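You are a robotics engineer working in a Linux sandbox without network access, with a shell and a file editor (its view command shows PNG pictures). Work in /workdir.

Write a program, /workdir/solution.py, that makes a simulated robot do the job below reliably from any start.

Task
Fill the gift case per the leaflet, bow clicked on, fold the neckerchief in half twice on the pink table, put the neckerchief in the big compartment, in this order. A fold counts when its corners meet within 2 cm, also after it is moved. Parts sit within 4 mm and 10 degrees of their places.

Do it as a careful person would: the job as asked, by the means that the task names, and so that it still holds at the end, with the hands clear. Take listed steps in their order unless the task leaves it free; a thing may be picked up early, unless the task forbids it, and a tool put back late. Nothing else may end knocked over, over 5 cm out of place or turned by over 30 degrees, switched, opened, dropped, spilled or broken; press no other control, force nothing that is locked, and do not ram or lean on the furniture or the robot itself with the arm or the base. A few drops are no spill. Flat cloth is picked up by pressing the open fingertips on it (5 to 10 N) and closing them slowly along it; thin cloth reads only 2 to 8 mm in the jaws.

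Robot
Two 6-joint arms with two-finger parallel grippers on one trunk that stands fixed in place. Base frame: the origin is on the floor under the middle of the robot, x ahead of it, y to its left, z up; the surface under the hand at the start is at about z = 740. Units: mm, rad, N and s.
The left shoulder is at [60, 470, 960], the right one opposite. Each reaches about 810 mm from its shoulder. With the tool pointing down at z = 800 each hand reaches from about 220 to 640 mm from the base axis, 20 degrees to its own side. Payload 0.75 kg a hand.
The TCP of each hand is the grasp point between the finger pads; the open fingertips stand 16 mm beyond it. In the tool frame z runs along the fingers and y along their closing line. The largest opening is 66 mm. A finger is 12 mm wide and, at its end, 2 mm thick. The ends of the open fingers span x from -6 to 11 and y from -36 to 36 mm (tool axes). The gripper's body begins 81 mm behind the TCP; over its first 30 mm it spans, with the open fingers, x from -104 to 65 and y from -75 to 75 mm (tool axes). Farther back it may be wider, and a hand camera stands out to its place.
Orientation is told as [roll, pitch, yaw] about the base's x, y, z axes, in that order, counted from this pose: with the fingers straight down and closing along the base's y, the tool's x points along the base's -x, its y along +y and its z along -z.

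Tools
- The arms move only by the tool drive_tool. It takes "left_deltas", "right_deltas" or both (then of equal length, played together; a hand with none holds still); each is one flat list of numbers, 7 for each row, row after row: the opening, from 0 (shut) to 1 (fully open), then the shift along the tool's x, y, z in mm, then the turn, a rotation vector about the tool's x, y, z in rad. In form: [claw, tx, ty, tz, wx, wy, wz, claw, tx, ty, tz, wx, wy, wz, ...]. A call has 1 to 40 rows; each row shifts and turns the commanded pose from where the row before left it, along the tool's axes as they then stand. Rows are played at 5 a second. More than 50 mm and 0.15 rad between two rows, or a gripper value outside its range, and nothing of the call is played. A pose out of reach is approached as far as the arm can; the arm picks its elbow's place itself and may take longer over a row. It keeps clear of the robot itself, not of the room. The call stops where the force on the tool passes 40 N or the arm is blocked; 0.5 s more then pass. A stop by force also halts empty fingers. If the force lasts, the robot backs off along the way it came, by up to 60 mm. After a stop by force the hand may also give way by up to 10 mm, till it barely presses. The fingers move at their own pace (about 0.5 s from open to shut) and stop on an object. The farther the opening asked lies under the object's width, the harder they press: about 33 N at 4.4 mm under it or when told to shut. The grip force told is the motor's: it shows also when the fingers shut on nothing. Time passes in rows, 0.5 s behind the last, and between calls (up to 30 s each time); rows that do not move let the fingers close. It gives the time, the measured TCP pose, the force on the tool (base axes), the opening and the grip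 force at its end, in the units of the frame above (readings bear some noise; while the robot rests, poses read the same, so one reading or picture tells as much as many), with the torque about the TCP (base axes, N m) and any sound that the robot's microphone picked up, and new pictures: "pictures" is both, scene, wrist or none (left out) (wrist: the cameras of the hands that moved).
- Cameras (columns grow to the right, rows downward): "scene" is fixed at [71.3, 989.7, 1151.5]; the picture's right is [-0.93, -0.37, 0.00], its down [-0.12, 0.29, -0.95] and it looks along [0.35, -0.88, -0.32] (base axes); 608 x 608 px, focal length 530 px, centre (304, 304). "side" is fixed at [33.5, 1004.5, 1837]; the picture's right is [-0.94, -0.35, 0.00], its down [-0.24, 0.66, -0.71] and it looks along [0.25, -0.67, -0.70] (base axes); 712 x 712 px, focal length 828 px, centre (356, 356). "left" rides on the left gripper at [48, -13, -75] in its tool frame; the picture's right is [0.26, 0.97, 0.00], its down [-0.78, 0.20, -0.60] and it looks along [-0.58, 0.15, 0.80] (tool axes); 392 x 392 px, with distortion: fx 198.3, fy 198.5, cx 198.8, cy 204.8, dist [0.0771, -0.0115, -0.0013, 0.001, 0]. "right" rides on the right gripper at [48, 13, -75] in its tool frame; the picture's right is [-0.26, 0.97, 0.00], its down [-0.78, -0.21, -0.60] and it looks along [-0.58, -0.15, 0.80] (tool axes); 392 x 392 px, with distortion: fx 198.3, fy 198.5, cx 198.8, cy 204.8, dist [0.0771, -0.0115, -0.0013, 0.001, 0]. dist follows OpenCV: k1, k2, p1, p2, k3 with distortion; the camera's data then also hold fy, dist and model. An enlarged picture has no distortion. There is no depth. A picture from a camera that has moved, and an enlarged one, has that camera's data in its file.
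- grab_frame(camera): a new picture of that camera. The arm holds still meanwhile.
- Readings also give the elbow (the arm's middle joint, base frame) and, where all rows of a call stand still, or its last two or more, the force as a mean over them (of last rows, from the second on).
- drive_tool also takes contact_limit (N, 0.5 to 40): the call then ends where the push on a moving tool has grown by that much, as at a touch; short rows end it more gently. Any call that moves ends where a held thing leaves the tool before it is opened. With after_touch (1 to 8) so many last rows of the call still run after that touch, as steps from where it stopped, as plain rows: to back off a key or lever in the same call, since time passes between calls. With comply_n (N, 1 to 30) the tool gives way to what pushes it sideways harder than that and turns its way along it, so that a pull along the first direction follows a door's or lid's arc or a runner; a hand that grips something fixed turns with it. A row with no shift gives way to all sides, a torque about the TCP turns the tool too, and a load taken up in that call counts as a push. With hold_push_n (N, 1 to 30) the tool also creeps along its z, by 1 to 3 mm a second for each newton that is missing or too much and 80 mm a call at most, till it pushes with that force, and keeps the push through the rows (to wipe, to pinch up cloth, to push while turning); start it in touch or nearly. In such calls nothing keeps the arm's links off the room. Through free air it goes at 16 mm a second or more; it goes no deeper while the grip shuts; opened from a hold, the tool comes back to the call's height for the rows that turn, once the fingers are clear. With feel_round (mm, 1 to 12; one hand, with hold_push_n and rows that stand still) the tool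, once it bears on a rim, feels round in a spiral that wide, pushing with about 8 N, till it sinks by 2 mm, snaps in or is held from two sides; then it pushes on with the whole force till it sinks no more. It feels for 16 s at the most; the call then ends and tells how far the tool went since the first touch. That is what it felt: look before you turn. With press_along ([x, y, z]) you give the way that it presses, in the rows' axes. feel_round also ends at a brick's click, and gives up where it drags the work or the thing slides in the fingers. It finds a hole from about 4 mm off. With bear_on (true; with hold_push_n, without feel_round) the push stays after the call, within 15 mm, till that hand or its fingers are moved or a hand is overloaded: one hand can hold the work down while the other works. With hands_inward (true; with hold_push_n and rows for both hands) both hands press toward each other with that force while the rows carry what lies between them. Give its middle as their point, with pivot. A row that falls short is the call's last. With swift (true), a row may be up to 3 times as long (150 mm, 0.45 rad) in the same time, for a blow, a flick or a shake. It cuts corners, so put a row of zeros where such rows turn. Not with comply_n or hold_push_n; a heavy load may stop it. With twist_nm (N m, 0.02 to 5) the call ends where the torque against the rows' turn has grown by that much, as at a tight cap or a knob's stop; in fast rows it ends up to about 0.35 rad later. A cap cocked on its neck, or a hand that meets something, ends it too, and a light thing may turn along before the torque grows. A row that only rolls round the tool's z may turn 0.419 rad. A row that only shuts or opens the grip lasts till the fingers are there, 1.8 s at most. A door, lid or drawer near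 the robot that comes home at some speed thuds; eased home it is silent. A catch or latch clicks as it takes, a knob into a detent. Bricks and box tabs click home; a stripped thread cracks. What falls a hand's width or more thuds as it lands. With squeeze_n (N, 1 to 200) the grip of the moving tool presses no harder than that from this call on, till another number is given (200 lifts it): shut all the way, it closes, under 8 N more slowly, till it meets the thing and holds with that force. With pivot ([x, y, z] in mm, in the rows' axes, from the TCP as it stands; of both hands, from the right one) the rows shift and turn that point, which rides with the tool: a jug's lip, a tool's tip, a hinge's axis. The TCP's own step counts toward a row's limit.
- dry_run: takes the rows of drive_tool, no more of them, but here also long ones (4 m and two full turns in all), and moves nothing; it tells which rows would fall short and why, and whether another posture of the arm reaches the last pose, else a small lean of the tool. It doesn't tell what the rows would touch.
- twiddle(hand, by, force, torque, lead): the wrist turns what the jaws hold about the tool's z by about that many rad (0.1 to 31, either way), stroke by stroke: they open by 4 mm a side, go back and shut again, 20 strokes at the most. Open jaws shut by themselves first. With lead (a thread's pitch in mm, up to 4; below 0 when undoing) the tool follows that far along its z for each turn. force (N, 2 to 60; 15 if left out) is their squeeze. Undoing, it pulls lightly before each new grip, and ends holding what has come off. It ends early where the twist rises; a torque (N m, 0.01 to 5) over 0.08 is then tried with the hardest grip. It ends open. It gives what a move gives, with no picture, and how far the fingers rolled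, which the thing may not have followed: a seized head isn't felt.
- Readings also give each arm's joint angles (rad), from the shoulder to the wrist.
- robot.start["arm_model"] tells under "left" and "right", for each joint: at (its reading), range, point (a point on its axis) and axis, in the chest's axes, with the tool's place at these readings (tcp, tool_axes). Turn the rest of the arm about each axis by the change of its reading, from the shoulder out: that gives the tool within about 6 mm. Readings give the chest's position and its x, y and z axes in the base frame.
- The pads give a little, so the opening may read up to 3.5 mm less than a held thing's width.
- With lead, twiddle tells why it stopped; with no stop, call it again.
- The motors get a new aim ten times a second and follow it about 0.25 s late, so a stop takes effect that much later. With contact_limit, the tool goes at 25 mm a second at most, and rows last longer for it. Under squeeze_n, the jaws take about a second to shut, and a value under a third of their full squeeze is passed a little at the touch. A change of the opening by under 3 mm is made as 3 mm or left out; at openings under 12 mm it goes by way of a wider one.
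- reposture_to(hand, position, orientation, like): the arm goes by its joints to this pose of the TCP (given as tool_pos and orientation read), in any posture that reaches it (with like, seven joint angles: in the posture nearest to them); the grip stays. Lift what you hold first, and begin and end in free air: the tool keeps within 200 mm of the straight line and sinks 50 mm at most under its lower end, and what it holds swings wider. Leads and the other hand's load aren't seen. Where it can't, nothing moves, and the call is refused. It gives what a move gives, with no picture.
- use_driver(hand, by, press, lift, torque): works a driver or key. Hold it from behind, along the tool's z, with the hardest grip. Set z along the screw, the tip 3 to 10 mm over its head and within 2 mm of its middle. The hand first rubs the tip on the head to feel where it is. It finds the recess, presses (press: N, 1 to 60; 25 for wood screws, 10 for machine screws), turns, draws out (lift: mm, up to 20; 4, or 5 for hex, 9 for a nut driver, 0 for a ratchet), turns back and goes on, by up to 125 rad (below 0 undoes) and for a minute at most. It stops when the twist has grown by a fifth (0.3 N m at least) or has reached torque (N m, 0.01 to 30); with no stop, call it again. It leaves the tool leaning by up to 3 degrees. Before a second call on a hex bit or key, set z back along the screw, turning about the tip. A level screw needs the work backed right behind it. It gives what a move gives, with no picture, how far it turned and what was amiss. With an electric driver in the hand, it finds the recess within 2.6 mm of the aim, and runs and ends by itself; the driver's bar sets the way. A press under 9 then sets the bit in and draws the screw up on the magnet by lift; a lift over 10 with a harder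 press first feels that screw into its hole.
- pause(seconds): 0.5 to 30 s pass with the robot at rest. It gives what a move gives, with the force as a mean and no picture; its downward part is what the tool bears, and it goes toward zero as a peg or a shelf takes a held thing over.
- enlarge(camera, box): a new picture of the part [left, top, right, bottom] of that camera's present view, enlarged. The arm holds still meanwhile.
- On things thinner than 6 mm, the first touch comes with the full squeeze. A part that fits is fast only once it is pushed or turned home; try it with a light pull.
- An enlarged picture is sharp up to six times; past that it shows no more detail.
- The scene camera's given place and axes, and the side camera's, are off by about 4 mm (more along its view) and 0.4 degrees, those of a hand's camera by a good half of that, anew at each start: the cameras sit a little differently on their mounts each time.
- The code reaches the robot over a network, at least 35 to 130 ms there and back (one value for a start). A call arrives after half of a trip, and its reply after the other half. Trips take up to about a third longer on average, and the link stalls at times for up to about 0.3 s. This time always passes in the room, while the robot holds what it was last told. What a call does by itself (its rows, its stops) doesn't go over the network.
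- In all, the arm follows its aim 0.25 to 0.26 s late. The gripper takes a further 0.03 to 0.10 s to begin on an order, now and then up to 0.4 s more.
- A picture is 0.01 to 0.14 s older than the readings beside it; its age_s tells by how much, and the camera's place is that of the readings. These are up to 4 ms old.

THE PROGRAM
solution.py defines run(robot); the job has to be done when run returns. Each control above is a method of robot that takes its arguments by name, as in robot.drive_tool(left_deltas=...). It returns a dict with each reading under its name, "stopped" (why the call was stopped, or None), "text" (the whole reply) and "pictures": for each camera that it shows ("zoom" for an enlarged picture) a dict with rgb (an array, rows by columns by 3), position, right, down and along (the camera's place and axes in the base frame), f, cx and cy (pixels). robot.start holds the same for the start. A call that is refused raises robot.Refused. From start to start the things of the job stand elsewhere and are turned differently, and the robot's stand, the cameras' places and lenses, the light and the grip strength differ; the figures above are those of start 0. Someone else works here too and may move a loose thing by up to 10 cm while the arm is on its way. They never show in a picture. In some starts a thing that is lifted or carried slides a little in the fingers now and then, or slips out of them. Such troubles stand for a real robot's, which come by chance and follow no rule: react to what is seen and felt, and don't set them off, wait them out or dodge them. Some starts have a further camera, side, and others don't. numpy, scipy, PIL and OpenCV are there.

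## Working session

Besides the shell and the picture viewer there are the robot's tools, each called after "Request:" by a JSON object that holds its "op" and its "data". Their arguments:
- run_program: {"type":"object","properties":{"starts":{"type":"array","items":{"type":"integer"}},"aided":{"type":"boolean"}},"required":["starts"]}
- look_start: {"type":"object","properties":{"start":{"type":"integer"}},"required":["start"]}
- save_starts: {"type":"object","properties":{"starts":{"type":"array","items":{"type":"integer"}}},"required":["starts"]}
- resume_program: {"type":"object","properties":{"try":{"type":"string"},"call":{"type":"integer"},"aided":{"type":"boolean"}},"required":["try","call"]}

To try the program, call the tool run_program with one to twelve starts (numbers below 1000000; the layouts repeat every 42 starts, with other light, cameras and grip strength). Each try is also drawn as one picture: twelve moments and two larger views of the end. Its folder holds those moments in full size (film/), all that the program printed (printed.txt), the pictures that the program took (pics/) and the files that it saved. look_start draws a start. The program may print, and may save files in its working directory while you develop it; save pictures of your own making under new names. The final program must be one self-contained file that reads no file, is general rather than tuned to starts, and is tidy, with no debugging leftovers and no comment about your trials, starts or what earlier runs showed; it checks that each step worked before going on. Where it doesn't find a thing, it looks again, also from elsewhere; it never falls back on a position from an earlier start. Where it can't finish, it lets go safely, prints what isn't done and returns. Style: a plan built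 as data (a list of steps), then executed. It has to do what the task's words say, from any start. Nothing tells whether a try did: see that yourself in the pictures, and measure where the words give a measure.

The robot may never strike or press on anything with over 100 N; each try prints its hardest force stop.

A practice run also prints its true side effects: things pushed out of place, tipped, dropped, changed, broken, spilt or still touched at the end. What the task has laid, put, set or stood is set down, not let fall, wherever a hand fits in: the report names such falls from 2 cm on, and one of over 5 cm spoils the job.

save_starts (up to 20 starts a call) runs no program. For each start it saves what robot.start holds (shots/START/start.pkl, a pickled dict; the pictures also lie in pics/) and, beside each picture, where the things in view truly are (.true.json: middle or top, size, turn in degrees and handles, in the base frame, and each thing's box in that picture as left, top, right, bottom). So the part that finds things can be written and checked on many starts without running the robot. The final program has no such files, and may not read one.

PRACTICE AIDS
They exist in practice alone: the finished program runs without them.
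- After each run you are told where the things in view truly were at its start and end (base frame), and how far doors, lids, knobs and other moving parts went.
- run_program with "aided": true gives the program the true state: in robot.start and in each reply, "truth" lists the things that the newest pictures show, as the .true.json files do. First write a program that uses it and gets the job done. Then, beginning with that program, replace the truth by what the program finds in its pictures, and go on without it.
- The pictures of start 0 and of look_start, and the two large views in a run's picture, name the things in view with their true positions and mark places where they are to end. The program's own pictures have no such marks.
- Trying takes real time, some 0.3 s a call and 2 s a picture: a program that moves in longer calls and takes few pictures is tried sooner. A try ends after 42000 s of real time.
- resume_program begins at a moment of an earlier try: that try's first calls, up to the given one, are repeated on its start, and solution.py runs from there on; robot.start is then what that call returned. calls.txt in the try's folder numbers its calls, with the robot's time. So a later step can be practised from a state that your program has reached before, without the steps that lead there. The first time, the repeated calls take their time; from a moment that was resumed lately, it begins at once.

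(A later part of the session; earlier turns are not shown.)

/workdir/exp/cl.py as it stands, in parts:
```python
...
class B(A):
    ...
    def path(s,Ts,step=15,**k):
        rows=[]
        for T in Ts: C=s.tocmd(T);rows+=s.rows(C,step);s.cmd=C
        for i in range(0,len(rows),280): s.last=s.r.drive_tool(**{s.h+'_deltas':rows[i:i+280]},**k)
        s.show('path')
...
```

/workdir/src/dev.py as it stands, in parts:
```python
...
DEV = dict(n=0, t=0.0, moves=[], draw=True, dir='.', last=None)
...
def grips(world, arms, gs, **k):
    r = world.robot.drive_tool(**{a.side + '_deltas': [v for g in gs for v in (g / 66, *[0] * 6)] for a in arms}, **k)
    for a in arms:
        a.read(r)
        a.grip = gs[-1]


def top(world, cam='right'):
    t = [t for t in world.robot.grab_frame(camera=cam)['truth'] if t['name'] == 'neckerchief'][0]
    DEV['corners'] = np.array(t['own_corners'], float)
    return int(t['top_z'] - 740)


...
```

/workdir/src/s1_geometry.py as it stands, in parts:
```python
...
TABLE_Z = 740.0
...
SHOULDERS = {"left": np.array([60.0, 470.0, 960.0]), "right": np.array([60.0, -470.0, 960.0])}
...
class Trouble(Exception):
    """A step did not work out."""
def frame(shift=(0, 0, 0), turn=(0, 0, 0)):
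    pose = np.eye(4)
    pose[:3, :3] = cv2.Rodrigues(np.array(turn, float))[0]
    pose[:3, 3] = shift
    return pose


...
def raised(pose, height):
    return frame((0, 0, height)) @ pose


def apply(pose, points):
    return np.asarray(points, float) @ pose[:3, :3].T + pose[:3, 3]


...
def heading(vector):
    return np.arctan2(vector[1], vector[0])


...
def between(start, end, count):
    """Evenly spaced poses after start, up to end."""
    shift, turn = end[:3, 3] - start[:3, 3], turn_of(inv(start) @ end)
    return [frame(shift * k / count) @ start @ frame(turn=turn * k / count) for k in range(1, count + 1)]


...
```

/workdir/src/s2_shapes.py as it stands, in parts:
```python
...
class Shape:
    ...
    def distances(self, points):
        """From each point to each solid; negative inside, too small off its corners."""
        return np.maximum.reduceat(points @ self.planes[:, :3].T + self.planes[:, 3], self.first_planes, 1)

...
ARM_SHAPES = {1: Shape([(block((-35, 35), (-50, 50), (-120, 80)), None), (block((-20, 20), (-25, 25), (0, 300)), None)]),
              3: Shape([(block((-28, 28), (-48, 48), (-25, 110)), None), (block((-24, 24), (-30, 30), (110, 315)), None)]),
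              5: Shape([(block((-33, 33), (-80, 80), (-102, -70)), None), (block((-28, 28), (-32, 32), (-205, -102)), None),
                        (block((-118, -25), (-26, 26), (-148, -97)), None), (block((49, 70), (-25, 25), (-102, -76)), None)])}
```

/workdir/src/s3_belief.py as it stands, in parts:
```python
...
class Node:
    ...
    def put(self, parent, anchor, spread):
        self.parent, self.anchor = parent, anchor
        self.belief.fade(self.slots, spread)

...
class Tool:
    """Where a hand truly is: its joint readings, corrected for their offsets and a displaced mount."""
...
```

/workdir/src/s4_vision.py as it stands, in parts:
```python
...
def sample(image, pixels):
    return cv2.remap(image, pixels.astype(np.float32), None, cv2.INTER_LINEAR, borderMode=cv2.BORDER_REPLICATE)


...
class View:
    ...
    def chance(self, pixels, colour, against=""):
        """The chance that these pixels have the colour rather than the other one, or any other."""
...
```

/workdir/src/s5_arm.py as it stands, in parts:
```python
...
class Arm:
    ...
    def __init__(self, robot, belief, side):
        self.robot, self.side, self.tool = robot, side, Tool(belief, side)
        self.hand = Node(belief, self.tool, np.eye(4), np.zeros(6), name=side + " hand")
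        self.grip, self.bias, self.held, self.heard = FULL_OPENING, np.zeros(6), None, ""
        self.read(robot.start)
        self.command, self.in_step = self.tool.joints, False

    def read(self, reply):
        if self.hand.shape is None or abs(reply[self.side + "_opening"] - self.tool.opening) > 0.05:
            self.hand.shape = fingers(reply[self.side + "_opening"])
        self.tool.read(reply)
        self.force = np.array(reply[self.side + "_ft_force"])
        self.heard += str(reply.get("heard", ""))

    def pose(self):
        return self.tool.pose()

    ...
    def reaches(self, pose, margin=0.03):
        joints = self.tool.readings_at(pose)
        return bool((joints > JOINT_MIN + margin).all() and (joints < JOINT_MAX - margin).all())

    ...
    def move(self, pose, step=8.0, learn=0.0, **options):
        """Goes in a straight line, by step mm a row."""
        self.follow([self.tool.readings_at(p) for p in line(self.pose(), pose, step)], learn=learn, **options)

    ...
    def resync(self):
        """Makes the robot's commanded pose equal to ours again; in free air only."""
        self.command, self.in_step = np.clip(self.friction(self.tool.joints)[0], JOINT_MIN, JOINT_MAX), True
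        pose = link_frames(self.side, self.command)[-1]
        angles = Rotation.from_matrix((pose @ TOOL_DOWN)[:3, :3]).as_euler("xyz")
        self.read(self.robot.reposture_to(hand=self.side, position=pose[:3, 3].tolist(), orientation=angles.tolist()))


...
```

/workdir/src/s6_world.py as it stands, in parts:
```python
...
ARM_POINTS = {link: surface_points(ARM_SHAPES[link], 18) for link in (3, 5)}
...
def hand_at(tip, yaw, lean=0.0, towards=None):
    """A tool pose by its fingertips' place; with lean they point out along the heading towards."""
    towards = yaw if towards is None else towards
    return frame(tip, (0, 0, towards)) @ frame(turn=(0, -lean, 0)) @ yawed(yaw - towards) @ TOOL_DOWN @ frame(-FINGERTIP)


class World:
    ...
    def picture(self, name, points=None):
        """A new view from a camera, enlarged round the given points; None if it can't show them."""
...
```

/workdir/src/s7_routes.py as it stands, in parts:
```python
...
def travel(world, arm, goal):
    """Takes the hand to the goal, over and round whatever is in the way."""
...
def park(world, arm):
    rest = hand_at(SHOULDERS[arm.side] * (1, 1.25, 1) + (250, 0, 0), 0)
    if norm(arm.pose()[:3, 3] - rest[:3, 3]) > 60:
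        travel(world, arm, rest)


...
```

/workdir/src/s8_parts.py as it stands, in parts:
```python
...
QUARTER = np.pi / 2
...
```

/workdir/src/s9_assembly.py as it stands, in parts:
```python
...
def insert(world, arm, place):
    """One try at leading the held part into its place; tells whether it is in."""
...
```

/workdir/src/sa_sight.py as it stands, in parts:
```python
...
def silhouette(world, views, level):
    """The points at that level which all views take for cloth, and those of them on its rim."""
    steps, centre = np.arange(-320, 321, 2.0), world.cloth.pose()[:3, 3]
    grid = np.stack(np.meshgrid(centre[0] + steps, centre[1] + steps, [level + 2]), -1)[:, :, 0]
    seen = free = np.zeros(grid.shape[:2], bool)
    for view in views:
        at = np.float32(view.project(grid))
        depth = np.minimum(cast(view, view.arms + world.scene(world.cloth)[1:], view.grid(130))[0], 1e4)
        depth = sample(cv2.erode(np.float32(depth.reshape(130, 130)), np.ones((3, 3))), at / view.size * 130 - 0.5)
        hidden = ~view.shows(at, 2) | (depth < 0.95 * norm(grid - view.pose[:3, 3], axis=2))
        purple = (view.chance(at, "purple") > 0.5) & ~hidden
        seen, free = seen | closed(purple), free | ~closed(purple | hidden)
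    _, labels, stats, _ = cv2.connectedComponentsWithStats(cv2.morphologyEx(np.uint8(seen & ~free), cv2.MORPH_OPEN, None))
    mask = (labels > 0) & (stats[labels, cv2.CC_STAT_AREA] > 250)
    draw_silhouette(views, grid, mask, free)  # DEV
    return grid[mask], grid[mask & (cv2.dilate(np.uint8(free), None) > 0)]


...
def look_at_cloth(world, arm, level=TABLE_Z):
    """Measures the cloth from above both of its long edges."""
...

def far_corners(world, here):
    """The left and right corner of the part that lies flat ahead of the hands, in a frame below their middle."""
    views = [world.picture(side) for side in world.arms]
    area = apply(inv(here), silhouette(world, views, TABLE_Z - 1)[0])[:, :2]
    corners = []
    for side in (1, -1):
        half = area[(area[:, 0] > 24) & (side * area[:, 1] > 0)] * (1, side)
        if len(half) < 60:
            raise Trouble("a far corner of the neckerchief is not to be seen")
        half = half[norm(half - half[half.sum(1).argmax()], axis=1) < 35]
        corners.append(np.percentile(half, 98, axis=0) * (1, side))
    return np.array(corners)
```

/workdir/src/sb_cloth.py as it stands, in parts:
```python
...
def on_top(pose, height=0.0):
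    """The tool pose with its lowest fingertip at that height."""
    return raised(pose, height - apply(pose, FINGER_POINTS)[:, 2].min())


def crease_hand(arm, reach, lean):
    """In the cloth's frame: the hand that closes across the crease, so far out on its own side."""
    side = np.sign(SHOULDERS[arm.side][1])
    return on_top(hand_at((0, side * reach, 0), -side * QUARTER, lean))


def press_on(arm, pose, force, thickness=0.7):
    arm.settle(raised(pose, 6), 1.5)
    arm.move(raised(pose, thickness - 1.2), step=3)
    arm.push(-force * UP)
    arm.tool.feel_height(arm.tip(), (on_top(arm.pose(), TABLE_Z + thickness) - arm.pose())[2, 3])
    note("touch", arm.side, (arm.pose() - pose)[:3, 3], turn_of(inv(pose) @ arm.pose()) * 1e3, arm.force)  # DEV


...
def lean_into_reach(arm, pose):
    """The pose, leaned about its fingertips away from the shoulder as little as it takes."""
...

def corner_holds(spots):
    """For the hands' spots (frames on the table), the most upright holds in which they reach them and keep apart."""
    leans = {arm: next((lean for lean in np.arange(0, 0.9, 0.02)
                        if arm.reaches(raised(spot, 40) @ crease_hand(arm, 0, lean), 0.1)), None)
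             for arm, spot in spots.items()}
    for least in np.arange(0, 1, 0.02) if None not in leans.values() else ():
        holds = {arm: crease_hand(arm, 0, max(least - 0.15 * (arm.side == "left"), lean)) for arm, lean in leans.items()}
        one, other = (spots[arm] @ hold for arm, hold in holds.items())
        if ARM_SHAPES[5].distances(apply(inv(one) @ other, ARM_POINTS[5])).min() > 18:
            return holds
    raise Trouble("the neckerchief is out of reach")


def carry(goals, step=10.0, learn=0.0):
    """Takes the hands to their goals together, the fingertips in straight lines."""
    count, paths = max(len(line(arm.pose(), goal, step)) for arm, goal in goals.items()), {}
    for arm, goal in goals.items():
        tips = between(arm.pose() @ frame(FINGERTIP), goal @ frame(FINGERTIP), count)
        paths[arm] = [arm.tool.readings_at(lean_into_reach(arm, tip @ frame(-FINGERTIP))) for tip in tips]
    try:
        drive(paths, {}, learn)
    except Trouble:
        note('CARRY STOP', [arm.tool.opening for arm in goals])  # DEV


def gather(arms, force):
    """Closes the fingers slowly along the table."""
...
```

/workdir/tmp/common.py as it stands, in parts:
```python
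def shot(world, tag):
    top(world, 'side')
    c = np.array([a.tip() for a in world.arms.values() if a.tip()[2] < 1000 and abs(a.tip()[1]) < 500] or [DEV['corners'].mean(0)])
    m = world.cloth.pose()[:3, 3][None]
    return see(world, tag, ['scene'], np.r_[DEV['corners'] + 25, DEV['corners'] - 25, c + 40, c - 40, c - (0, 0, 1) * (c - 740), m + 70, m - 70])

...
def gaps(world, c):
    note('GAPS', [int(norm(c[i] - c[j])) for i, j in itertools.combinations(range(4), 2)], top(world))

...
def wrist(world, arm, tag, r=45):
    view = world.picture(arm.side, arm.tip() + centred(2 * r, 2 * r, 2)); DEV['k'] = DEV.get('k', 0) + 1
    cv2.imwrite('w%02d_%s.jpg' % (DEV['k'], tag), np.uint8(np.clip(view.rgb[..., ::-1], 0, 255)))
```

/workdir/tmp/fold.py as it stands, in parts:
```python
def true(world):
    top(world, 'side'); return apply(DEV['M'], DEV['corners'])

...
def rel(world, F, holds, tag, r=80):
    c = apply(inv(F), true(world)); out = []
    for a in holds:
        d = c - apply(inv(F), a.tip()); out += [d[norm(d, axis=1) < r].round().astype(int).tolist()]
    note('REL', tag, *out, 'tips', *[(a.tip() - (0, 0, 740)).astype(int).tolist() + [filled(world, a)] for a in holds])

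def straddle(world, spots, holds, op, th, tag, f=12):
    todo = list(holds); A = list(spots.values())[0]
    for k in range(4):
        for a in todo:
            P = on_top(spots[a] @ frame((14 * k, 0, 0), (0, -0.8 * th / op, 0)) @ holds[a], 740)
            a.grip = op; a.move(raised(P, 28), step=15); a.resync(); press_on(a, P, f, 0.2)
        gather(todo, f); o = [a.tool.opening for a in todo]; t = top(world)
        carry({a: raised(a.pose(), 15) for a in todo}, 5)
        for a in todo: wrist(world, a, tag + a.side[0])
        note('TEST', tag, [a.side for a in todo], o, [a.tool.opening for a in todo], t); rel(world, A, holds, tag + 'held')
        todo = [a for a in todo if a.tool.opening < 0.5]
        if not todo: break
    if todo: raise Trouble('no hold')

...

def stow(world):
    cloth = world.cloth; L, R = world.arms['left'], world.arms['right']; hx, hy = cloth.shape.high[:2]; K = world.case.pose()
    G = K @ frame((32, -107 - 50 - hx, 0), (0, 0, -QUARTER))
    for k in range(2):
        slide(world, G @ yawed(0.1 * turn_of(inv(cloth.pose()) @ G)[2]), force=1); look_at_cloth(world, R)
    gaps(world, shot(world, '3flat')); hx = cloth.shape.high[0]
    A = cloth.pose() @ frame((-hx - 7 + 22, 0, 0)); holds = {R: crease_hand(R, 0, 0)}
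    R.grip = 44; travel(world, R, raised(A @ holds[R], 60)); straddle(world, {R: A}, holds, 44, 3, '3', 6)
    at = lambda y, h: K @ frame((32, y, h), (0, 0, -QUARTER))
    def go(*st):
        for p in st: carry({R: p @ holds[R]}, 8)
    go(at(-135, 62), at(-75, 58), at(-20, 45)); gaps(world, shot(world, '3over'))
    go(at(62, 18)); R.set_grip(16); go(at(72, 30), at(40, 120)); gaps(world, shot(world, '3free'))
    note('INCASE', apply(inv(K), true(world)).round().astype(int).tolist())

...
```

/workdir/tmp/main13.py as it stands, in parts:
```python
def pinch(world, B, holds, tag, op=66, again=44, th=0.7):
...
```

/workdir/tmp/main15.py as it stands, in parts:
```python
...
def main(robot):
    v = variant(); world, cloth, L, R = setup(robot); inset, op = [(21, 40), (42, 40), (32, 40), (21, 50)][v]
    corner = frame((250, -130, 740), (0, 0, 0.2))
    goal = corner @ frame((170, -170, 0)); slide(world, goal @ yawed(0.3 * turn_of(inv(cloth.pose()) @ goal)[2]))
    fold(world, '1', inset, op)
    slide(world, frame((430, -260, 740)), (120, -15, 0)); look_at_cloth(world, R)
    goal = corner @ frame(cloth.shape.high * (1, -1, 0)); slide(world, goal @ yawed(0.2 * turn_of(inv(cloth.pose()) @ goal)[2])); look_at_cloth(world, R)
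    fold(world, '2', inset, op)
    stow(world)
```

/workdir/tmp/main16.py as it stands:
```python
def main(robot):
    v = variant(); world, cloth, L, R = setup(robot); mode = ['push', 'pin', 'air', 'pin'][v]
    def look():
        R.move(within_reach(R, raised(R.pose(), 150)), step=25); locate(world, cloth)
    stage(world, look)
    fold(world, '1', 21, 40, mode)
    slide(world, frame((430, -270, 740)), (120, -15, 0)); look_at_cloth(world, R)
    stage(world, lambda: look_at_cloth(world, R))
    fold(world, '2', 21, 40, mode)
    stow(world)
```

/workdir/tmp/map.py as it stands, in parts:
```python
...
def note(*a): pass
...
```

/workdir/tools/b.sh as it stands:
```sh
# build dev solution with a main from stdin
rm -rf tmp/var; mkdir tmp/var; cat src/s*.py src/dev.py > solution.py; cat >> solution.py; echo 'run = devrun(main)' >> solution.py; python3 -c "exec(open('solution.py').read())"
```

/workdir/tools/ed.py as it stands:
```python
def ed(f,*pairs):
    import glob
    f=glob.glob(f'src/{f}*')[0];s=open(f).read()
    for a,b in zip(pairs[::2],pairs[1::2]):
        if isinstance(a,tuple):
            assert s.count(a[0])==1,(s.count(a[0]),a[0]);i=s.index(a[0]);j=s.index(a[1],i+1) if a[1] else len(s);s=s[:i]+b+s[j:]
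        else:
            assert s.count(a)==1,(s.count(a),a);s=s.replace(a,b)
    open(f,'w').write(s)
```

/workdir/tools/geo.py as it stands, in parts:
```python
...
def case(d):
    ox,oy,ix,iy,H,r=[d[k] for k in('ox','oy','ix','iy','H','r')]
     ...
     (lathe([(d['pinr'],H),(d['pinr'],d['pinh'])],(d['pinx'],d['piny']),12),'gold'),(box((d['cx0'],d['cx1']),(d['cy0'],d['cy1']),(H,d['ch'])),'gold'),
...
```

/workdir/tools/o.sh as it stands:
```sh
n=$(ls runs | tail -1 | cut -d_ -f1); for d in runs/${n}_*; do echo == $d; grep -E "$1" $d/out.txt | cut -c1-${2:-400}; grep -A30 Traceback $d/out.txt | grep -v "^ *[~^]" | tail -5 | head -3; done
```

View /workdir/tmp/m.png

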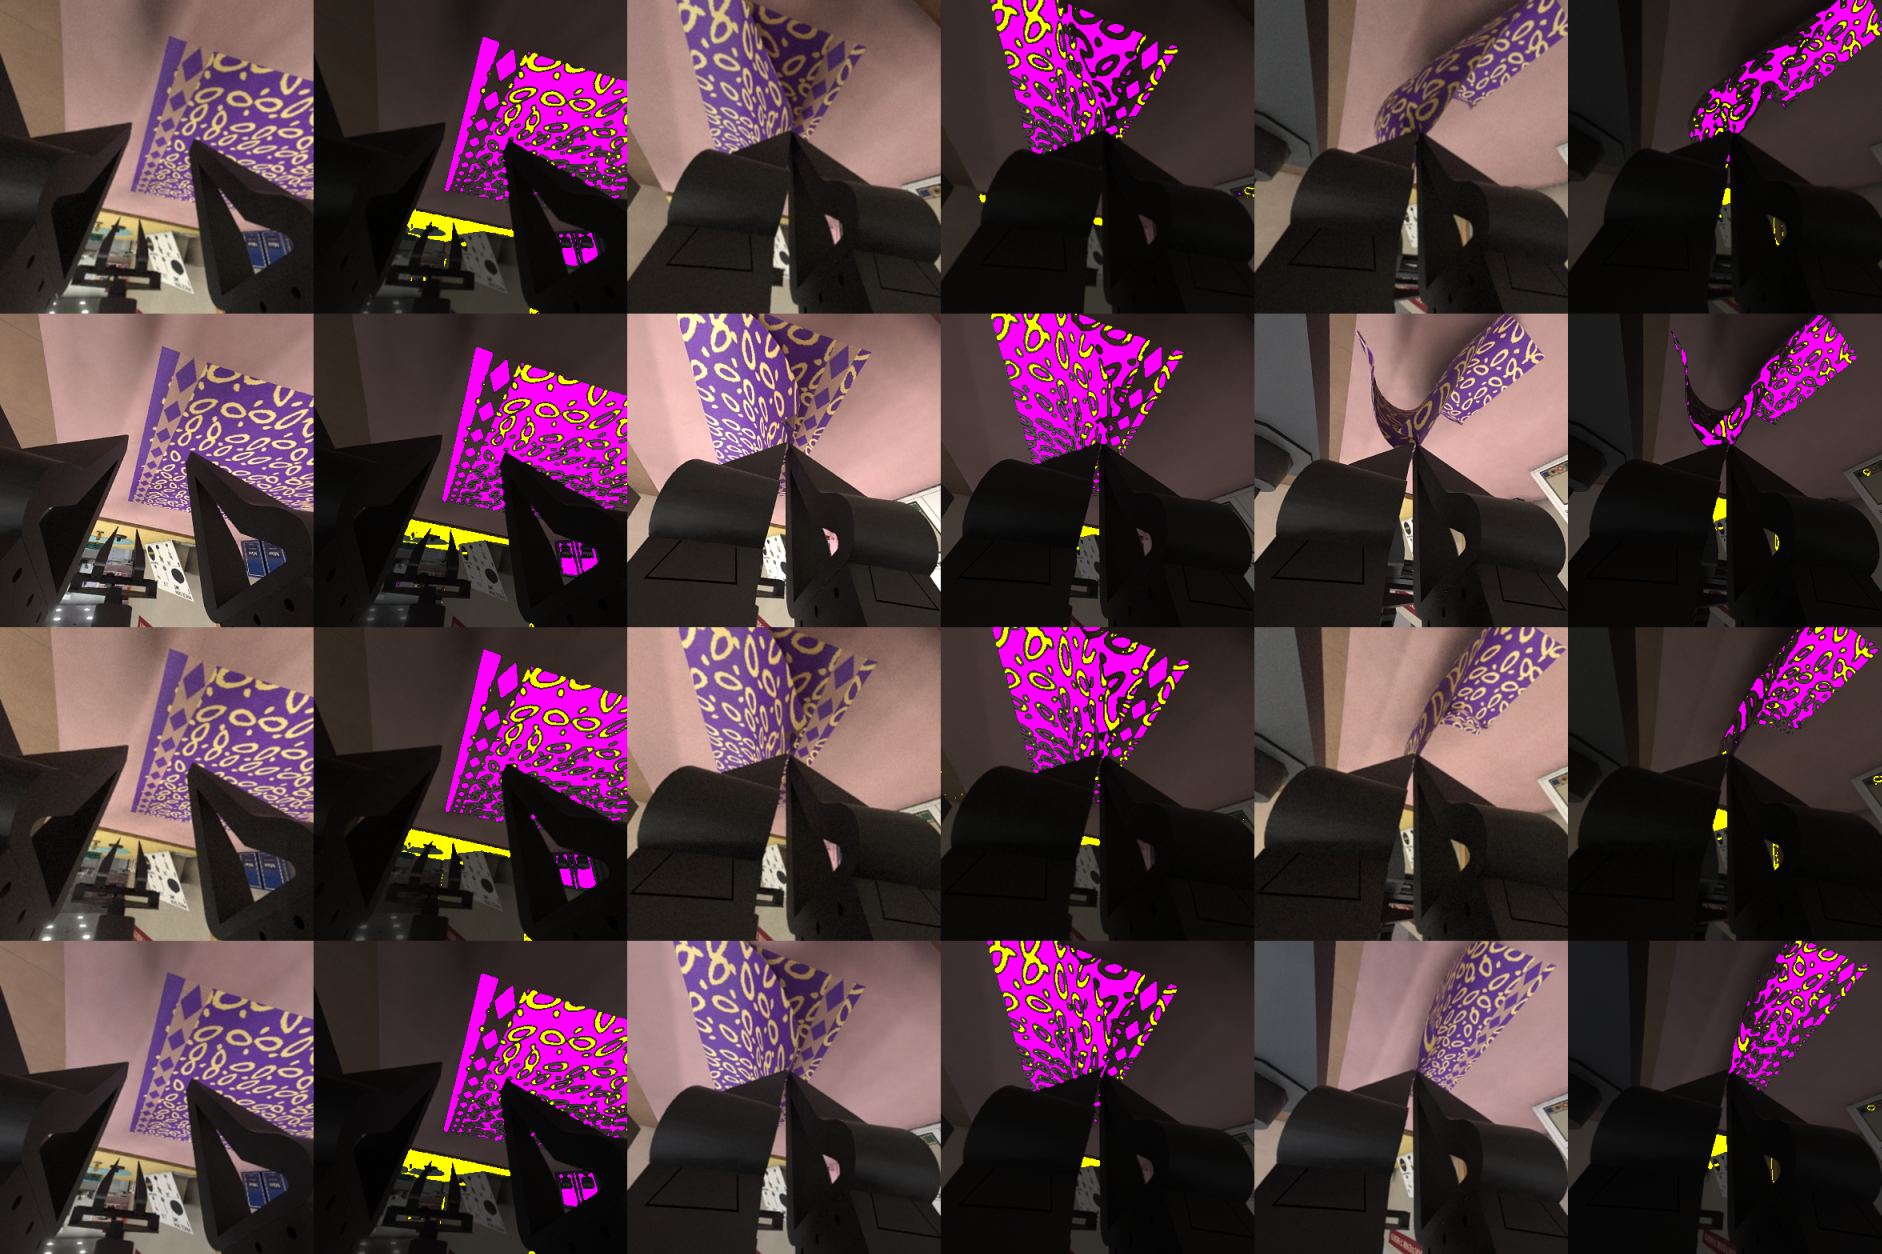

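```bash
cd /workdir && python3 - <<'E'
import sys; sys.path.insert(0, 'tools')
from ed import ed
ed('sa', '''        purple = (view.chance(at, "purple") > 0.5) & ~hidden
''', '''        red, blue, _ = np.moveaxis(sample(view.tints, at), -1, 0)
        purple = (blue > 0.17) & (abs(red - 0.4) < 0.24) & ~hidden
''', ('def far_corners', ''), '''def find_corner(area, guess, way, behind=45):
    """The frame guess, shifted to the area's corner that points the given way (signs of x and y)."""
    own = apply(inv(guess), area)[:, :2] * way
    own = own[((own > (-behind, -70)) & (own < 60)).all(1)]
    if len(own) < 40:
        raise Trouble("a corner of the neckerchief is not to be seen")
    own = own[norm(own - own[own.sum(1).argmax()], axis=1) < 28]
    return guess @ frame((*np.percentile(own, 97, axis=0) * way, 0))


def flat_area(world, arms):
    return silhouette(world, [world.picture(arm.side) for arm in arms], TABLE_Z - 1)[0]
''')
ed('s5', '''        self.robot, self.side, self.tool = robot, side, Tool(belief, side)
''', '''        self.robot, self.side, self.sign, self.tool = robot, side, np.sign(SHOULDERS[side][1]), Tool(belief, side)
''')
ed('sb', ('def crease_hand', 'def press_on'), '''def edge_hand(arm, lean):
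    """In the cloth's frame: the hand that closes along x, with its camera on its own side and leaning that way."""
    return on_top(hand_at((0, 0, 0), -arm.sign * QUARTER, lean))


def least_lean(arm, spot):
    for lean in np.arange(0, 0.8, 0.02):
        if arm.reaches(raised(spot, 30) @ edge_hand(arm, lean), 0.1):
            return lean
    raise Trouble("the neckerchief is out of reach")


def hands_gap(one, other):
    return ARM_SHAPES[5].distances(apply(inv(one) @ other, ARM_POINTS[5])).min()


''', ('def corner_holds', 'def carry'), '')
s = open('tmp/fold.py').read()
a = s.index("def straddle"); b = s.index("def stow")
s = s[:a] + '''def pinch(world, a, spot, hand, op, th, tag, f=12):
    P = on_top(spot @ frame(turn=(0, -0.8 * th / op, 0)) @ hand, 740)
    a.grip = op; a.move(raised(P, 28), step=15); press_on(a, P, f, 0.2)
    gather([a], f); o = a.tool.opening
    carry({a: raised(spot @ hand, 35)}, 5)
    if not a.in_step: a.resync()
    wrist(world, a, tag + a.side[0], 55); note('TEST', tag, a.side, o, a.tool.opening); rel(world, spot, [a], tag + 'held')
    return a.tool.opening > 0.5

def take(world, a, C, inset, op, n, tag):
    spot = lambda: C @ frame((op / 2 - 7, -a.sign * inset, 0))
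    for k in range(4):
        a.grip = op; travel(world, a, lean_into_reach(a, raised(spot() @ edge_hand(a, least_lean(a, spot())), 50)))
        C0 = C; C = find_corner(flat_area(world, [a]), C, (-1, a.sign))
        d = apply(inv(C), true(world)); note('CORNER', a.side, (inv(C0) @ C)[:2, 3], d[norm(d, axis=1) < 60].round().astype(int).tolist())
        if pinch(world, a, spot(), edge_hand(a, least_lean(a, spot())), op, n, tag): return spot()
    raise Trouble('no hold')

def fold(world, tag, inset, op):
    cloth = world.cloth; L, R = world.arms['left'], world.arms['right']; S = {L: 1, R: -1}; n = int(tag)
    hx, hy = cloth.shape.high[:2]; B = cloth.pose()
    if tag == '1':
        top(world, 'side'); c = DEV['corners']
        DEV['M'] = B @ inv(frame((*c.mean(0)[:2], 740), (0, 0, heading(c[2] - c[1] + c[3] - c[0]))))
    note('FLAT', 2 * cloth.shape.high[:2], apply(inv(B), true(world)).round().astype(int).tolist(), np.degrees(heading(B[:, 0])))
    spots = {R: take(world, R, B @ frame((-hx, -hy, 0)), inset, op, n, tag)}
    other = B @ frame((13 - hx, hy - 26, 0)); other = other @ edge_hand(L, least_lean(L, other) - 0.03)
    lean = next(l for l in np.arange(0, 1, 0.02) if min(hands_gap(raised(other, h), raised(spots[R], 10) @ edge_hand(R, l)) for h in (0, 25, 50)) > 15); note('LEAN', np.degrees(lean))
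    carry({R: raised(spots[R], 10) @ edge_hand(R, lean)})
    spots[L] = take(world, L, B @ frame((-hx, hy, 0)), 21, 40, n, tag)
    A = between(spots[L], spots[R], 2)[0]; holds = {a: inv(A) @ spots[a] @ edge_hand(a, lean if a is R else least_lean(a, spots[a])) for a in S}
    go = lambda x, y, z, **k: carry({a: A @ frame((x, y, z)) @ holds[a] for a in S}, **k)
    aside = np.clip(apply(inv(spots[L]), world.case.pose()[:3, 3] + (20, -166, 0))[1], -40, 40)
    go(0, 0, 60); half = norm((spots[L] - spots[R])[:3, 3]) / 2
    holds = {a: frame((0, a.sign * half, 0)) @ edge_hand(a, lean if a is R else least_lean(a, spots[a])) for a in S}
    go(0, aside, 120); go(0, aside, 210); shot(world, tag + 'up'); A = A @ frame((155, aside, 0))
    for k, (x, z) in enumerate([(-60, 100), (-24, 54)]):
        area = flat_area(world, S); cs = {a: find_corner(area, A @ frame((0, a.sign * (half + inset), 0)), (1, a.sign), 60 - 35 * k) for a in S}
        T = true(world); note('SEEN', *[(inv(A) @ C)[:2, 3] for C in cs.values()], *[d[norm(d, axis=1) < 60].round().astype(int).tolist() for C in cs.values() for d in [apply(inv(C), T)]])
        t = heading((cs[L] - cs[R])[:, 3]) - QUARTER
        A = frame((cs[L] + cs[R])[:3, 3] / 2, (0, 0, t)) if n == 1 else frame(cs[R][:3, 3], (0, 0, t)) @ frame((0, half + inset, 0))
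        if k == 0: go(-110, 0, 150)
        go(x, 0, z, step=8, learn=0.7)
    x = -11
    go(x - 2, 0, 24, step=6, learn=0.7); shot(world, tag + 'over')
    go(x, 0, 3 + 3 * n); rel(world, B, holds, tag + 'land'); grips(world, holds, [16, 16]); go(x + 6, 0, 8 + 3 * n, step=5)
    carry({a: a.pose() @ frame((0, 0, -45)) for a in S}, 6)
    for a in S: wrist(world, a, tag + 'free' + a.side[0], 70)
    carry({a: a.pose() @ frame((0, 0, -60)) for a in S}, 15)
    gaps(world, shot(world, tag + 'free')); F = A @ frame((0, -half - inset, 0)); note('END', apply(inv(F), true(world)).round().astype(int).tolist())
    cloth.put(None, A @ frame((-80, 0, 0), (0, 0, QUARTER * (tag == '1'))), np.zeros(6))
    park(world, L); look_at_cloth(world, R)

''' + s[b:]
s = s.replace("holds = {R: crease_hand(R, 0, 0)}", "holds = {R: edge_hand(R, 0)}").replace("straddle(world, {R: A}, holds, 44, 3, '3', 6)", "pinch(world, R, A, holds[R], 44, 3, '3', 6)")
open('tmp/fold.py', 'w').write(s)
s = open('tmp/main16.py').read()
s = s.replace("mode = ['push', 'pin', 'air', 'pin'][v]", "inset, op = [(21, 40), (26, 46), (21, 52), (30, 40)][v]; note('PARAM', inset, op)").replace("'1', 21, 40, mode", "'1', 21, 40").replace("'2', 21, 40, mode", "'2', inset, op")
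open('tmp/main16.py', 'w').write(s)
E
cat tmp/common.py tmp/fold.py tmp/main16.py | sh tools/b.sh
```

```text
(no output)
```

Request:
{"op": "run_program", "data": {"starts": [1,3,7,15], "aided": true}}

```text
start 1: the program ran to its end; ended at 291 s after 156 calls; force stops 0; side effects: wg scarf is still touched; picture: runs/045_start1/film.png
truly, at the start (base frame, mm): long divider middle [415.0, 202.0, 765.0], turned 0.0 degrees; short divider middle [285.0, 333.0, 765.0], turned -90.0 degrees; short divider middle [285.0, 297.0, 765.0], turned -90.0 degrees; short divider middle [285.0, 261.0, 765.0], turned -90.0 degrees; greeting card middle [285.0, 369.0, 767.0], turned 0.0 degrees; soap box middle [642.0, 387.0, 779.0], turned -51.0 degrees; rose water bottle middle [327.0, 462.0, 785.0], turned -22.0 degrees; amber oil bottle middle [364.0, 338.0, 785.0], turned 147.0 degrees; incense box middle [543.0, 365.0, 779.0], turned -153.0 degrees; red bow middle [650.0, 154.0, 752.0], turned 178.0 degrees; neckerchief middle [415.0, -256.0, 740.0], its own corners [[257.0, -75.0, 740.0], [234.0, -414.0, 740.0], [573.0, -437.0, 740.0], [596.0, -98.0, 740.0]], 100% lying open; pink table top [580.0, -70.0, 740.0], turned -90.0 degrees; big compartment top [447.0, 45.0, 746.0], turned -90.0 degrees; gift case middle [415.0, 45.0, 765.0], turned -90.0 degrees
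truly, at the end (base frame, mm): long divider middle [415.0, 202.0, 765.0], turned 0.0 degrees; short divider middle [285.0, 333.0, 765.0], turned -90.0 degrees; short divider middle [285.0, 297.0, 765.0], turned -90.0 degrees; short divider middle [285.0, 261.0, 765.0], turned -90.0 degrees; greeting card middle [285.0, 369.0, 767.0], turned 0.0 degrees; soap box middle [642.0, 387.0, 779.0], turned -51.0 degrees; rose water bottle middle [327.0, 462.0, 785.0], turned -22.0 degrees; amber oil bottle middle [364.0, 338.0, 785.0], turned 147.0 degrees; incense box middle [543.0, 365.0, 779.0], turned -153.0 degrees; red bow middle [650.0, 154.0, 752.0], turned 178.0 degrees; neckerchief middle [435.0, -202.0, 747.0], its own corners [[598.0, -213.0, 742.0], [321.0, -283.0, 759.0], [309.0, -274.0, 757.0], [611.0, -232.0, 740.0]], 43% lying open; pink table top [580.0, -70.0, 740.0], turned -90.0 degrees; big compartment top [427.0, 65.0, 746.0], turned -90.0 degrees; gift case middle [396.0, 65.0, 765.0], turned -90.0 degrees

start 3: the program ran to its end; ended at 296 s after 153 calls; force stops 0; side effects: wg scarf is still touched; picture: runs/045_start3/film.png
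truly, at the start (base frame, mm): long divider middle [468.0, 384.0, 759.0], turned -105.0 degrees; short divider middle [285.0, 333.0, 765.0], turned -90.0 degrees; short divider middle [285.0, 297.0, 765.0], turned -90.0 degrees; short divider middle [285.0, 261.0, 765.0], turned -90.0 degrees; greeting card middle [285.0, 369.0, 767.0], turned 0.0 degrees; soap box middle [658.0, 245.0, 779.0], turned 167.0 degrees; rose water bottle middle [659.0, 353.0, 785.0], turned -116.0 degrees; amber oil bottle middle [554.0, 239.0, 785.0], turned -101.0 degrees; incense box middle [275.0, 497.0, 779.0], turned 113.0 degrees; red bow middle [359.0, 325.0, 752.0], turned -66.0 degrees; neckerchief middle [482.0, -276.0, 740.0], its own corners [[321.0, -97.0, 740.0], [303.0, -437.0, 740.0], [643.0, -455.0, 740.0], [661.0, -115.0, 740.0]], 100% lying open; pink table top [580.0, -70.0, 740.0], turned -90.0 degrees; big compartment top [447.0, 45.0, 746.0], turned -90.0 degrees; gift case middle [415.0, 45.0, 765.0], turned -90.0 degrees
truly, at the end (base frame, mm): long divider middle [468.0, 384.0, 759.0], turned -105.0 degrees; short divider middle [285.0, 333.0, 765.0], turned -90.0 degrees; short divider middle [285.0, 297.0, 765.0], turned -90.0 degrees; short divider middle [285.0, 261.0, 765.0], turned -90.0 degrees; greeting card middle [285.0, 369.0, 767.0], turned 0.0 degrees; soap box middle [658.0, 245.0, 779.0], turned 167.0 degrees; rose water bottle middle [659.0, 353.0, 785.0], turned -116.0 degrees; amber oil bottle middle [554.0, 239.0, 785.0], turned -101.0 degrees; incense box middle [275.0, 497.0, 779.0], turned 113.0 degrees; red bow middle [359.0, 325.0, 752.0], turned -66.0 degrees; neckerchief middle [425.0, -209.0, 746.0], its own corners [[593.0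, -238.0, 756.0], [314.0, -287.0, 745.0], [313.0, -284.0, 743.0], [601.0, -241.0, 740.0]], 45% lying open; pink table top [580.0, -70.0, 740.0], turned -90.0 degrees; big compartment top [428.0, 64.0, 746.0], turned -90.0 degrees; gift case middle [397.0, 64.0, 765.0], turned -90.0 degrees

start 7: the program ran to its end; ended at 319 s after 171 calls; force stops 0; side effects: wg scarf is still touched; picture: runs/045_start7/film.png
truly, at the start (base frame, mm): long divider middle [415.0, 202.0, 765.0], turned 0.0 degrees; short divider middle [285.0, 333.0, 765.0], turned -90.0 degrees; short divider middle [285.0, 297.0, 765.0], turned -90.0 degrees; short divider middle [285.0, 261.0, 765.0], turned -90.0 degrees; greeting card middle [285.0, 369.0, 767.0], turned 0.0 degrees; soap box middle [471.0, 279.0, 779.0], turned 174.0 degrees; rose water bottle middle [379.0, 380.0, 785.0], turned -135.0 degrees; amber oil bottle middle [669.0, 220.0, 785.0], turned -114.0 degrees; incense box middle [470.0, 474.0, 779.0], turned -65.0 degrees; red bow middle [510.0, 358.0, 752.0], turned -21.0 degrees; neckerchief middle [431.0, -298.0, 740.0], its own corners [[276.0, -114.0, 740.0], [247.0, -453.0, 740.0], [586.0, -482.0, 740.0], [615.0, -143.0, 740.0]], 100% lying open; pink table top [580.0, -70.0, 740.0], turned -90.0 degrees; big compartment top [447.0, 45.0, 746.0], turned -90.0 degrees; gift case middle [415.0, 45.0, 765.0], turned -90.0 degrees
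truly, at the end (base frame, mm): long divider middle [415.0, 202.0, 765.0], turned 0.0 degrees; short divider middle [285.0, 333.0, 765.0], turned -90.0 degrees; short divider middle [285.0, 297.0, 765.0], turned -90.0 degrees; short divider middle [285.0, 261.0, 765.0], turned -90.0 degrees; greeting card middle [285.0, 369.0, 767.0], turned 0.0 degrees; soap box middle [471.0, 279.0, 779.0], turned 174.0 degrees; rose water bottle middle [379.0, 380.0, 785.0], turned -135.0 degrees; amber oil bottle middle [669.0, 220.0, 785.0], turned -114.0 degrees; incense box middle [470.0, 474.0, 779.0], turned -65.0 degrees; red bow middle [510.0, 358.0, 752.0], turned -21.0 degrees; neckerchief middle [360.0, -201.0, 757.0], its own corners [[412.0, -241.0, 747.0], [392.0, -258.0, 804.0], [396.0, -262.0, 786.0], [422.0, -255.0, 740.0]], 20% lying open; pink table top [580.0, -70.0, 740.0], turned -90.0 degrees; big compartment top [427.0, 65.0, 746.0], turned -90.0 degrees; gift case middle [395.0, 65.0, 765.0], turned -90.0 degrees; gift case leaflet middle [771.0, -46.0, 873.0], turned -81.0 degrees

start 15: the program ran to its end; ended at 296 s after 156 calls; force stops 0; side effects: wg scarf is still touched; picture: runs/045_start15/film.png
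truly, at the start (base frame, mm): long divider middle [415.0, 202.0, 765.0], turned 0.0 degrees; short divider middle [285.0, 333.0, 765.0], turned -90.0 degrees; short divider middle [285.0, 297.0, 765.0], turned -90.0 degrees; short divider middle [285.0, 261.0, 765.0], turned -90.0 degrees; greeting card middle [285.0, 369.0, 767.0], turned 0.0 degrees; soap box middle [363.0, 285.0, 779.0], turned -167.0 degrees; rose water bottle middle [553.0, 192.0, 785.0], turned -76.0 degrees; amber oil bottle middle [384.0, 429.0, 785.0], turned -11.0 degrees; incense box middle [482.0, 398.0, 779.0], turned 25.0 degrees; red bow middle [695.0, 371.0, 752.0], turned -23.0 degrees; neckerchief middle [421.0, -315.0, 740.0], its own corners [[247.0, -149.0, 740.0], [255.0, -489.0, 740.0], [595.0, -481.0, 740.0], [587.0, -141.0, 740.0]], 100% lying open; pink table top [580.0, -70.0, 740.0], turned -90.0 degrees; big compartment top [447.0, 45.0, 746.0], turned -90.0 degrees; gift case middle [415.0, 45.0, 765.0], turned -90.0 degrees
truly, at the end (base frame, mm): long divider middle [415.0, 202.0, 765.0], turned 0.0 degrees; short divider middle [285.0, 333.0, 765.0], turned -90.0 degrees; short divider middle [285.0, 297.0, 765.0], turned -90.0 degrees; short divider middle [285.0, 261.0, 765.0], turned -90.0 degrees; greeting card middle [285.0, 369.0, 767.0], turned 0.0 degrees; soap box middle [363.0, 285.0, 779.0], turned -167.0 degrees; rose water bottle middle [553.0, 192.0, 785.0], turned -76.0 degrees; amber oil bottle middle [384.0, 429.0, 785.0], turned -11.0 degrees; incense box middle [482.0, 398.0, 779.0], turned 25.0 degrees; red bow middle [695.0, 371.0, 752.0], turned -23.0 degrees; neckerchief middle [426.0, -206.0, 745.0], its own corners [[596.0, -237.0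, 751.0], [307.0, -285.0, 748.0], [310.0, -286.0, 753.0], [603.0, -239.0, 740.0]], 45% lying open; pink table top [580.0, -70.0, 740.0], turned -90.0 degrees; big compartment top [426.0, 65.0, 746.0], turned -90.0 degrees; gift case middle [395.0, 65.0, 765.0], turned -90.0 degrees
```

```bash
cd /workdir && sh tools/o.sh 'PARAM|STOP|REL|TEST|GAPS|END|FLAT|SEEN|INCASE|CORNER|LEAN' 150
```

```text
== runs/045_start1
97 PARAM 26 46
112 FLAT [340. 340.] [[-170, 170, 0], [-170, -170, 0], [170, -170, 0], [170, 170, 0]] 14.44
118 CORNER right [2.1 2.5] [[-2, -2, 0]]
134 TEST 1 right 1.80 1.80
134 REL 1held [[-2, -18, -1]] tips [356, -450, 33, 30]
134 LEAN 0.00
142 CORNER left [-7.9 -2.9] [[-1, -2, 0]]
160 TEST 1 left 1.80 1.80
160 REL 1held [[-14, 7, -7]] tips [276, -170, 38, 21]
167 SEEN [  3.2 158.8] [   2.7 -172.2] [[2, 3, 0]] [[1, -6, 0]]
173 SEEN [ -1.6 167.4] [   3.5 -168.1] [[1, -1, 0]] [[1, -5, 0]]
179 REL 1land [[-10, 10, -4], [11, 19, -5]] [[-2, -18, -1], [11, -27, -6]] tips [416, -105, 4, 17] [494, -389, 5, 30]
185 GAPS [318, 332, 22, 17, 327, 340] 19
185 END [[-26, 326, 3], [-8, 8, 5], [2, -5, 0], [-6, 335, 0]]
250 FLAT [331.1 143.5] [[159, -60, 4], [-159, -72, 5], [-170, -82, 0], [168, -80, 0]] 12.29
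260 CORNER right [ 1.1 -5.8] [[5, 5, 5], [-6, -5, 0]]
269 STOP ['stopped in row 5 (right hand): the held thing left the tool; the commanded pose is now the measured one']
280 TEST 2 right 2.10 1.80
280 REL 2held [[-2, -14, 15], [-14, -10, 9]] tips [322, -261, 37, 30]
280 LEAN 41.25
290 CORNER left [  6.6 -55. ] []
  File "solution.py", line 1620, in least_lean
    raise Trouble("the neckerchief is out of reach")
<run_path>.Trouble: the neckerchief is out of reach
== runs/045_start15
95 PARAM 21 40
112 FLAT [340. 340.] [[-170, 170, 0], [-170, -170, 0], [170, -170, 0], [170, 170, 0]] 13.78
117 CORNER right [3.3 0.5] [[-3, 0, 0]]
135 TEST 1 right 1.90 1.60
135 REL 1held [[-3, -17, 5]] tips [361, -457, 33, 30]
135 LEAN 0.00
144 CORNER left [-9.6 -6.8] [[-1, 1, 0]]
162 TEST 1 left 1.60 1.60
162 REL 1held [[-2, 17, 4]] tips [282, -177, 40, 26]
170 SEEN [  0.9 164.9] [   0.9 -163.9] [[1, 6, 0]] [[2, -5, 0]]
176 SEEN [ -0.3 169.3] [   0.3 -165.2] [[0, 1, 0]] [[0, -4, 0]]
182 REL 1land [[0, 16, 5], [12, 22, -8]] [[-3, -17, 5], [11, -27, -6]] tips [416, -100, 7, 15] [486, -382, 5, 30]
190 GAPS [325, 334, 12, 13, 330, 339] 31
190 END [[-3, 329, 11], [-5, 4, 9], [0, -5, 0], [0, 335, 0]]
256 FLAT [330.8 150.4] [[162, -76, 11], [-163, -72, 8], [-172, -76, 0], [167, -79, 0]] 13.00
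264 CORNER right [1.3 2.9] [[1, 1, 8], [-8, -3, 0]]
282 TEST 2 right 2.20 1.90
282 REL 2held [[-6, -17, 7], [-3, -15, 12]] tips [314, -266, 33, 30]
282 LEAN 41.25
292 CORNER left [-28.5 -21.1] []
296 STOP ["left hand out of reach, approached as fa: row 2 (row 2: the arm would meet the robot's body; short by 5.0 mm and 0.0 rad)"]
    self.follow([self.tool.readings_at(p) for p in line(self.pose(), pose, step)], learn=learn, **options)
  File "solution.py", line 772, in follow
    drive({self: path}, {self: grips}, learn, **options)
== runs/045_start3
102 PARAM 21 52
117 FLAT [340. 340.] [[-170, 170, 0], [-170, -170, 0], [170, -170, 0], [171, 170, 0]] 12.10
122 CORNER right [1.2 1.2] [[-1, -1, 0]]
139 TEST 1 right 1.80 1.80
139 REL 1held [[-2, -15, 9]] tips [351, -453, 32, 30]
139 LEAN 0.00
148 CORNER left [-8.9 -5.3] [[-2, -1, 0]]
166 TEST 1 left 1.80 1.80
166 REL 1held [[-2, 17, -1]] tips [286, -171, 39, 29]
174 SEEN [-11.1 165.4] [  -4.6 -158.3] [[0, 12, 0]] [[4, -5, 0]]
180 SEEN [-15.6 171.7] [   3.5 -162. ] [[15, 1, 0]] [[1, -5, 0]]
187 REL 1land [[-2, 16, -3], [25, 23, -10]] [[0, -15, 9], [15, -25, -5]] tips [394, -98, 9, 16] [477, -378, 4, 30]
195 GAPS [321, 333, 19, 11, 328, 339] 18
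195 END [[10, 327, 18], [1, 6, 1], [1, -5, 0], [15, 334, 0]]
258 FLAT [327.9 153.7] [[162, -74, 16], [-158, -70, 1], [-169, -70, 0], [170, -77, 0]] 13.88
262 CORNER right [0.2 9. ] [[6, -3, 1], [-5, -2, 0]]
271 STOP ['stopped in row 5 (right hand): the held thing left the tool; the commanded pose is now the measured one']
284 TEST 2 right 1.80 1.80
284 REL 2held [[-4, -19, 3], [-4, -19, 0]] tips [318, -267, 38, 30]
284 LEAN 40.11
294 CORNER left [-29.6 -42.7] []
296 STOP ["left hand out of reach, approached as fa: row 5 (row 5: the arm would meet the robot's body; short by 3.0 mm and 0.017 rad)"]
  File "solution.py", line 845, in play
    raise Trouble("the arm was stopped")
<run_path>.Trouble: the arm was stopped
== runs/045_start7
92 PARAM 30 40
107 FLAT [340. 340.] [[-171, 170, 0], [-170, -170, 0], [170, -170, 0], [170, 170, 0]] 13.73
113 CORNER right [2.  2.5] [[-2, -3, 0]]
129 TEST 1 right 1.80 1.80
129 REL 1held [[-1, -14, 13]] tips [359, -456, 34, 30]
129 LEAN 0.00
138 CORNER left [-7.9 -7.9] [[-3, 0, 0]]
155 TEST 1 left 1.80 1.80
155 REL 1held [[-3, 15, -3]] tips [281, -178, 39, 26]
162 SEEN [ -2.8 156.2] [  -5.5 -163. ] [[0, 15, 0]] [[4, -6, 0]]
168 SEEN [-17.5 169. ] [   4.3 -161.3] [[14, 4, 0]] [[1, -6, 0]]
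175 REL 1land [[-4, 14, -4], [24, 28, -10]] [[1, -13, 14], [14, -26, -5]] tips [399, -111, 10, 19] [483, -385, 5, 30]
182 GAPS [311, 322, 37, 20, 329, 339] 28
182 END [[-12, 317, 21], [-5, 5, 17], [1, -5, 0], [14, 334, 0]]
245 FLAT [330.8 141.2] [[152, -55, 22], [-159, -78, 17], [-169, -84, 0], [170, -80, 0]] 9.88
254 CORNER right [ 0.9 -7.4] [[6, 0, 17], [-5, -6, 0]]
271 TEST 2 right 2.60 1.90
271 REL 2held [[-5, -15, 20], [-6, -33, 6]] tips [311, -258, 34, 30]
271 LEAN 43.54
280 CORNER left [-29.7 -21.8] []
302 TEST 2 left 2.20 1.90
302 REL 2held [] tips [271, -187, 37, 19]
309 SEEN [ 22.3 121.1] [-32.2 -88.1] [] [[-7, 35, 5], [8, -7, 0]]
315 SEEN [ 17.9 129.6] [  7.6 -92.3] [] [[-18, 37, 24], [0, 16, 0]]
  File "solution.py", line 1656, in lean_into_reach
    raise Trouble("out of reach")
<run_path>.Trouble: out of reach
```

```bash
cd /workdir && ls runs/045_start3/*.jpg | tr '\n' ' '; python3 - <<'E'
import cv2, glob, numpy as np
fs = sorted(glob.glob('/workdir/runs/045_start3/s[0-9]*.jpg'))[2:4] + sorted(glob.glob('/workdir/runs/045_start7/s[0-9]*.jpg'))[2:4]
ims = [cv2.imread(f) for f in fs]; print([i.shape for i in ims])
row = np.hstack([cv2.resize(cv2.imread(glob.glob(f'/workdir/runs/045_start{s}/*_1free{k}.jpg')[0]), (422, 422)) for s in (3, 7) for k in ('', 'l')])
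cv2.imwrite('/workdir/tmp/m.png', np.vstack([np.hstack(ims[:2]), np.hstack(ims[2:]), row]))
E
```

```text
runs/045_start3/c05_1up.jpg runs/045_start3/c08_1over.jpg runs/045_start3/c11_1free.jpg runs/045_start3/s01.jpg runs/045_start3/s03.jpg runs/045_start3/s06.jpg runs/045_start3/s07.jpg runs/045_start3/s12.jpg runs/045_start3/s13.jpg runs/045_start3/s14.jpg runs/045_start3/s15.jpg runs/045_start3/s17.jpg runs/045_start3/w02_1r.jpg runs/045_start3/w04_1l.jpg runs/045_start3/w09_1freel.jpg runs/045_start3/w10_1freer.jpg runs/045_start3/w16_2r.jpg [(422, 844, 3), (422, 844, 3), (422, 844, 3), (422, 844, 3)]
```

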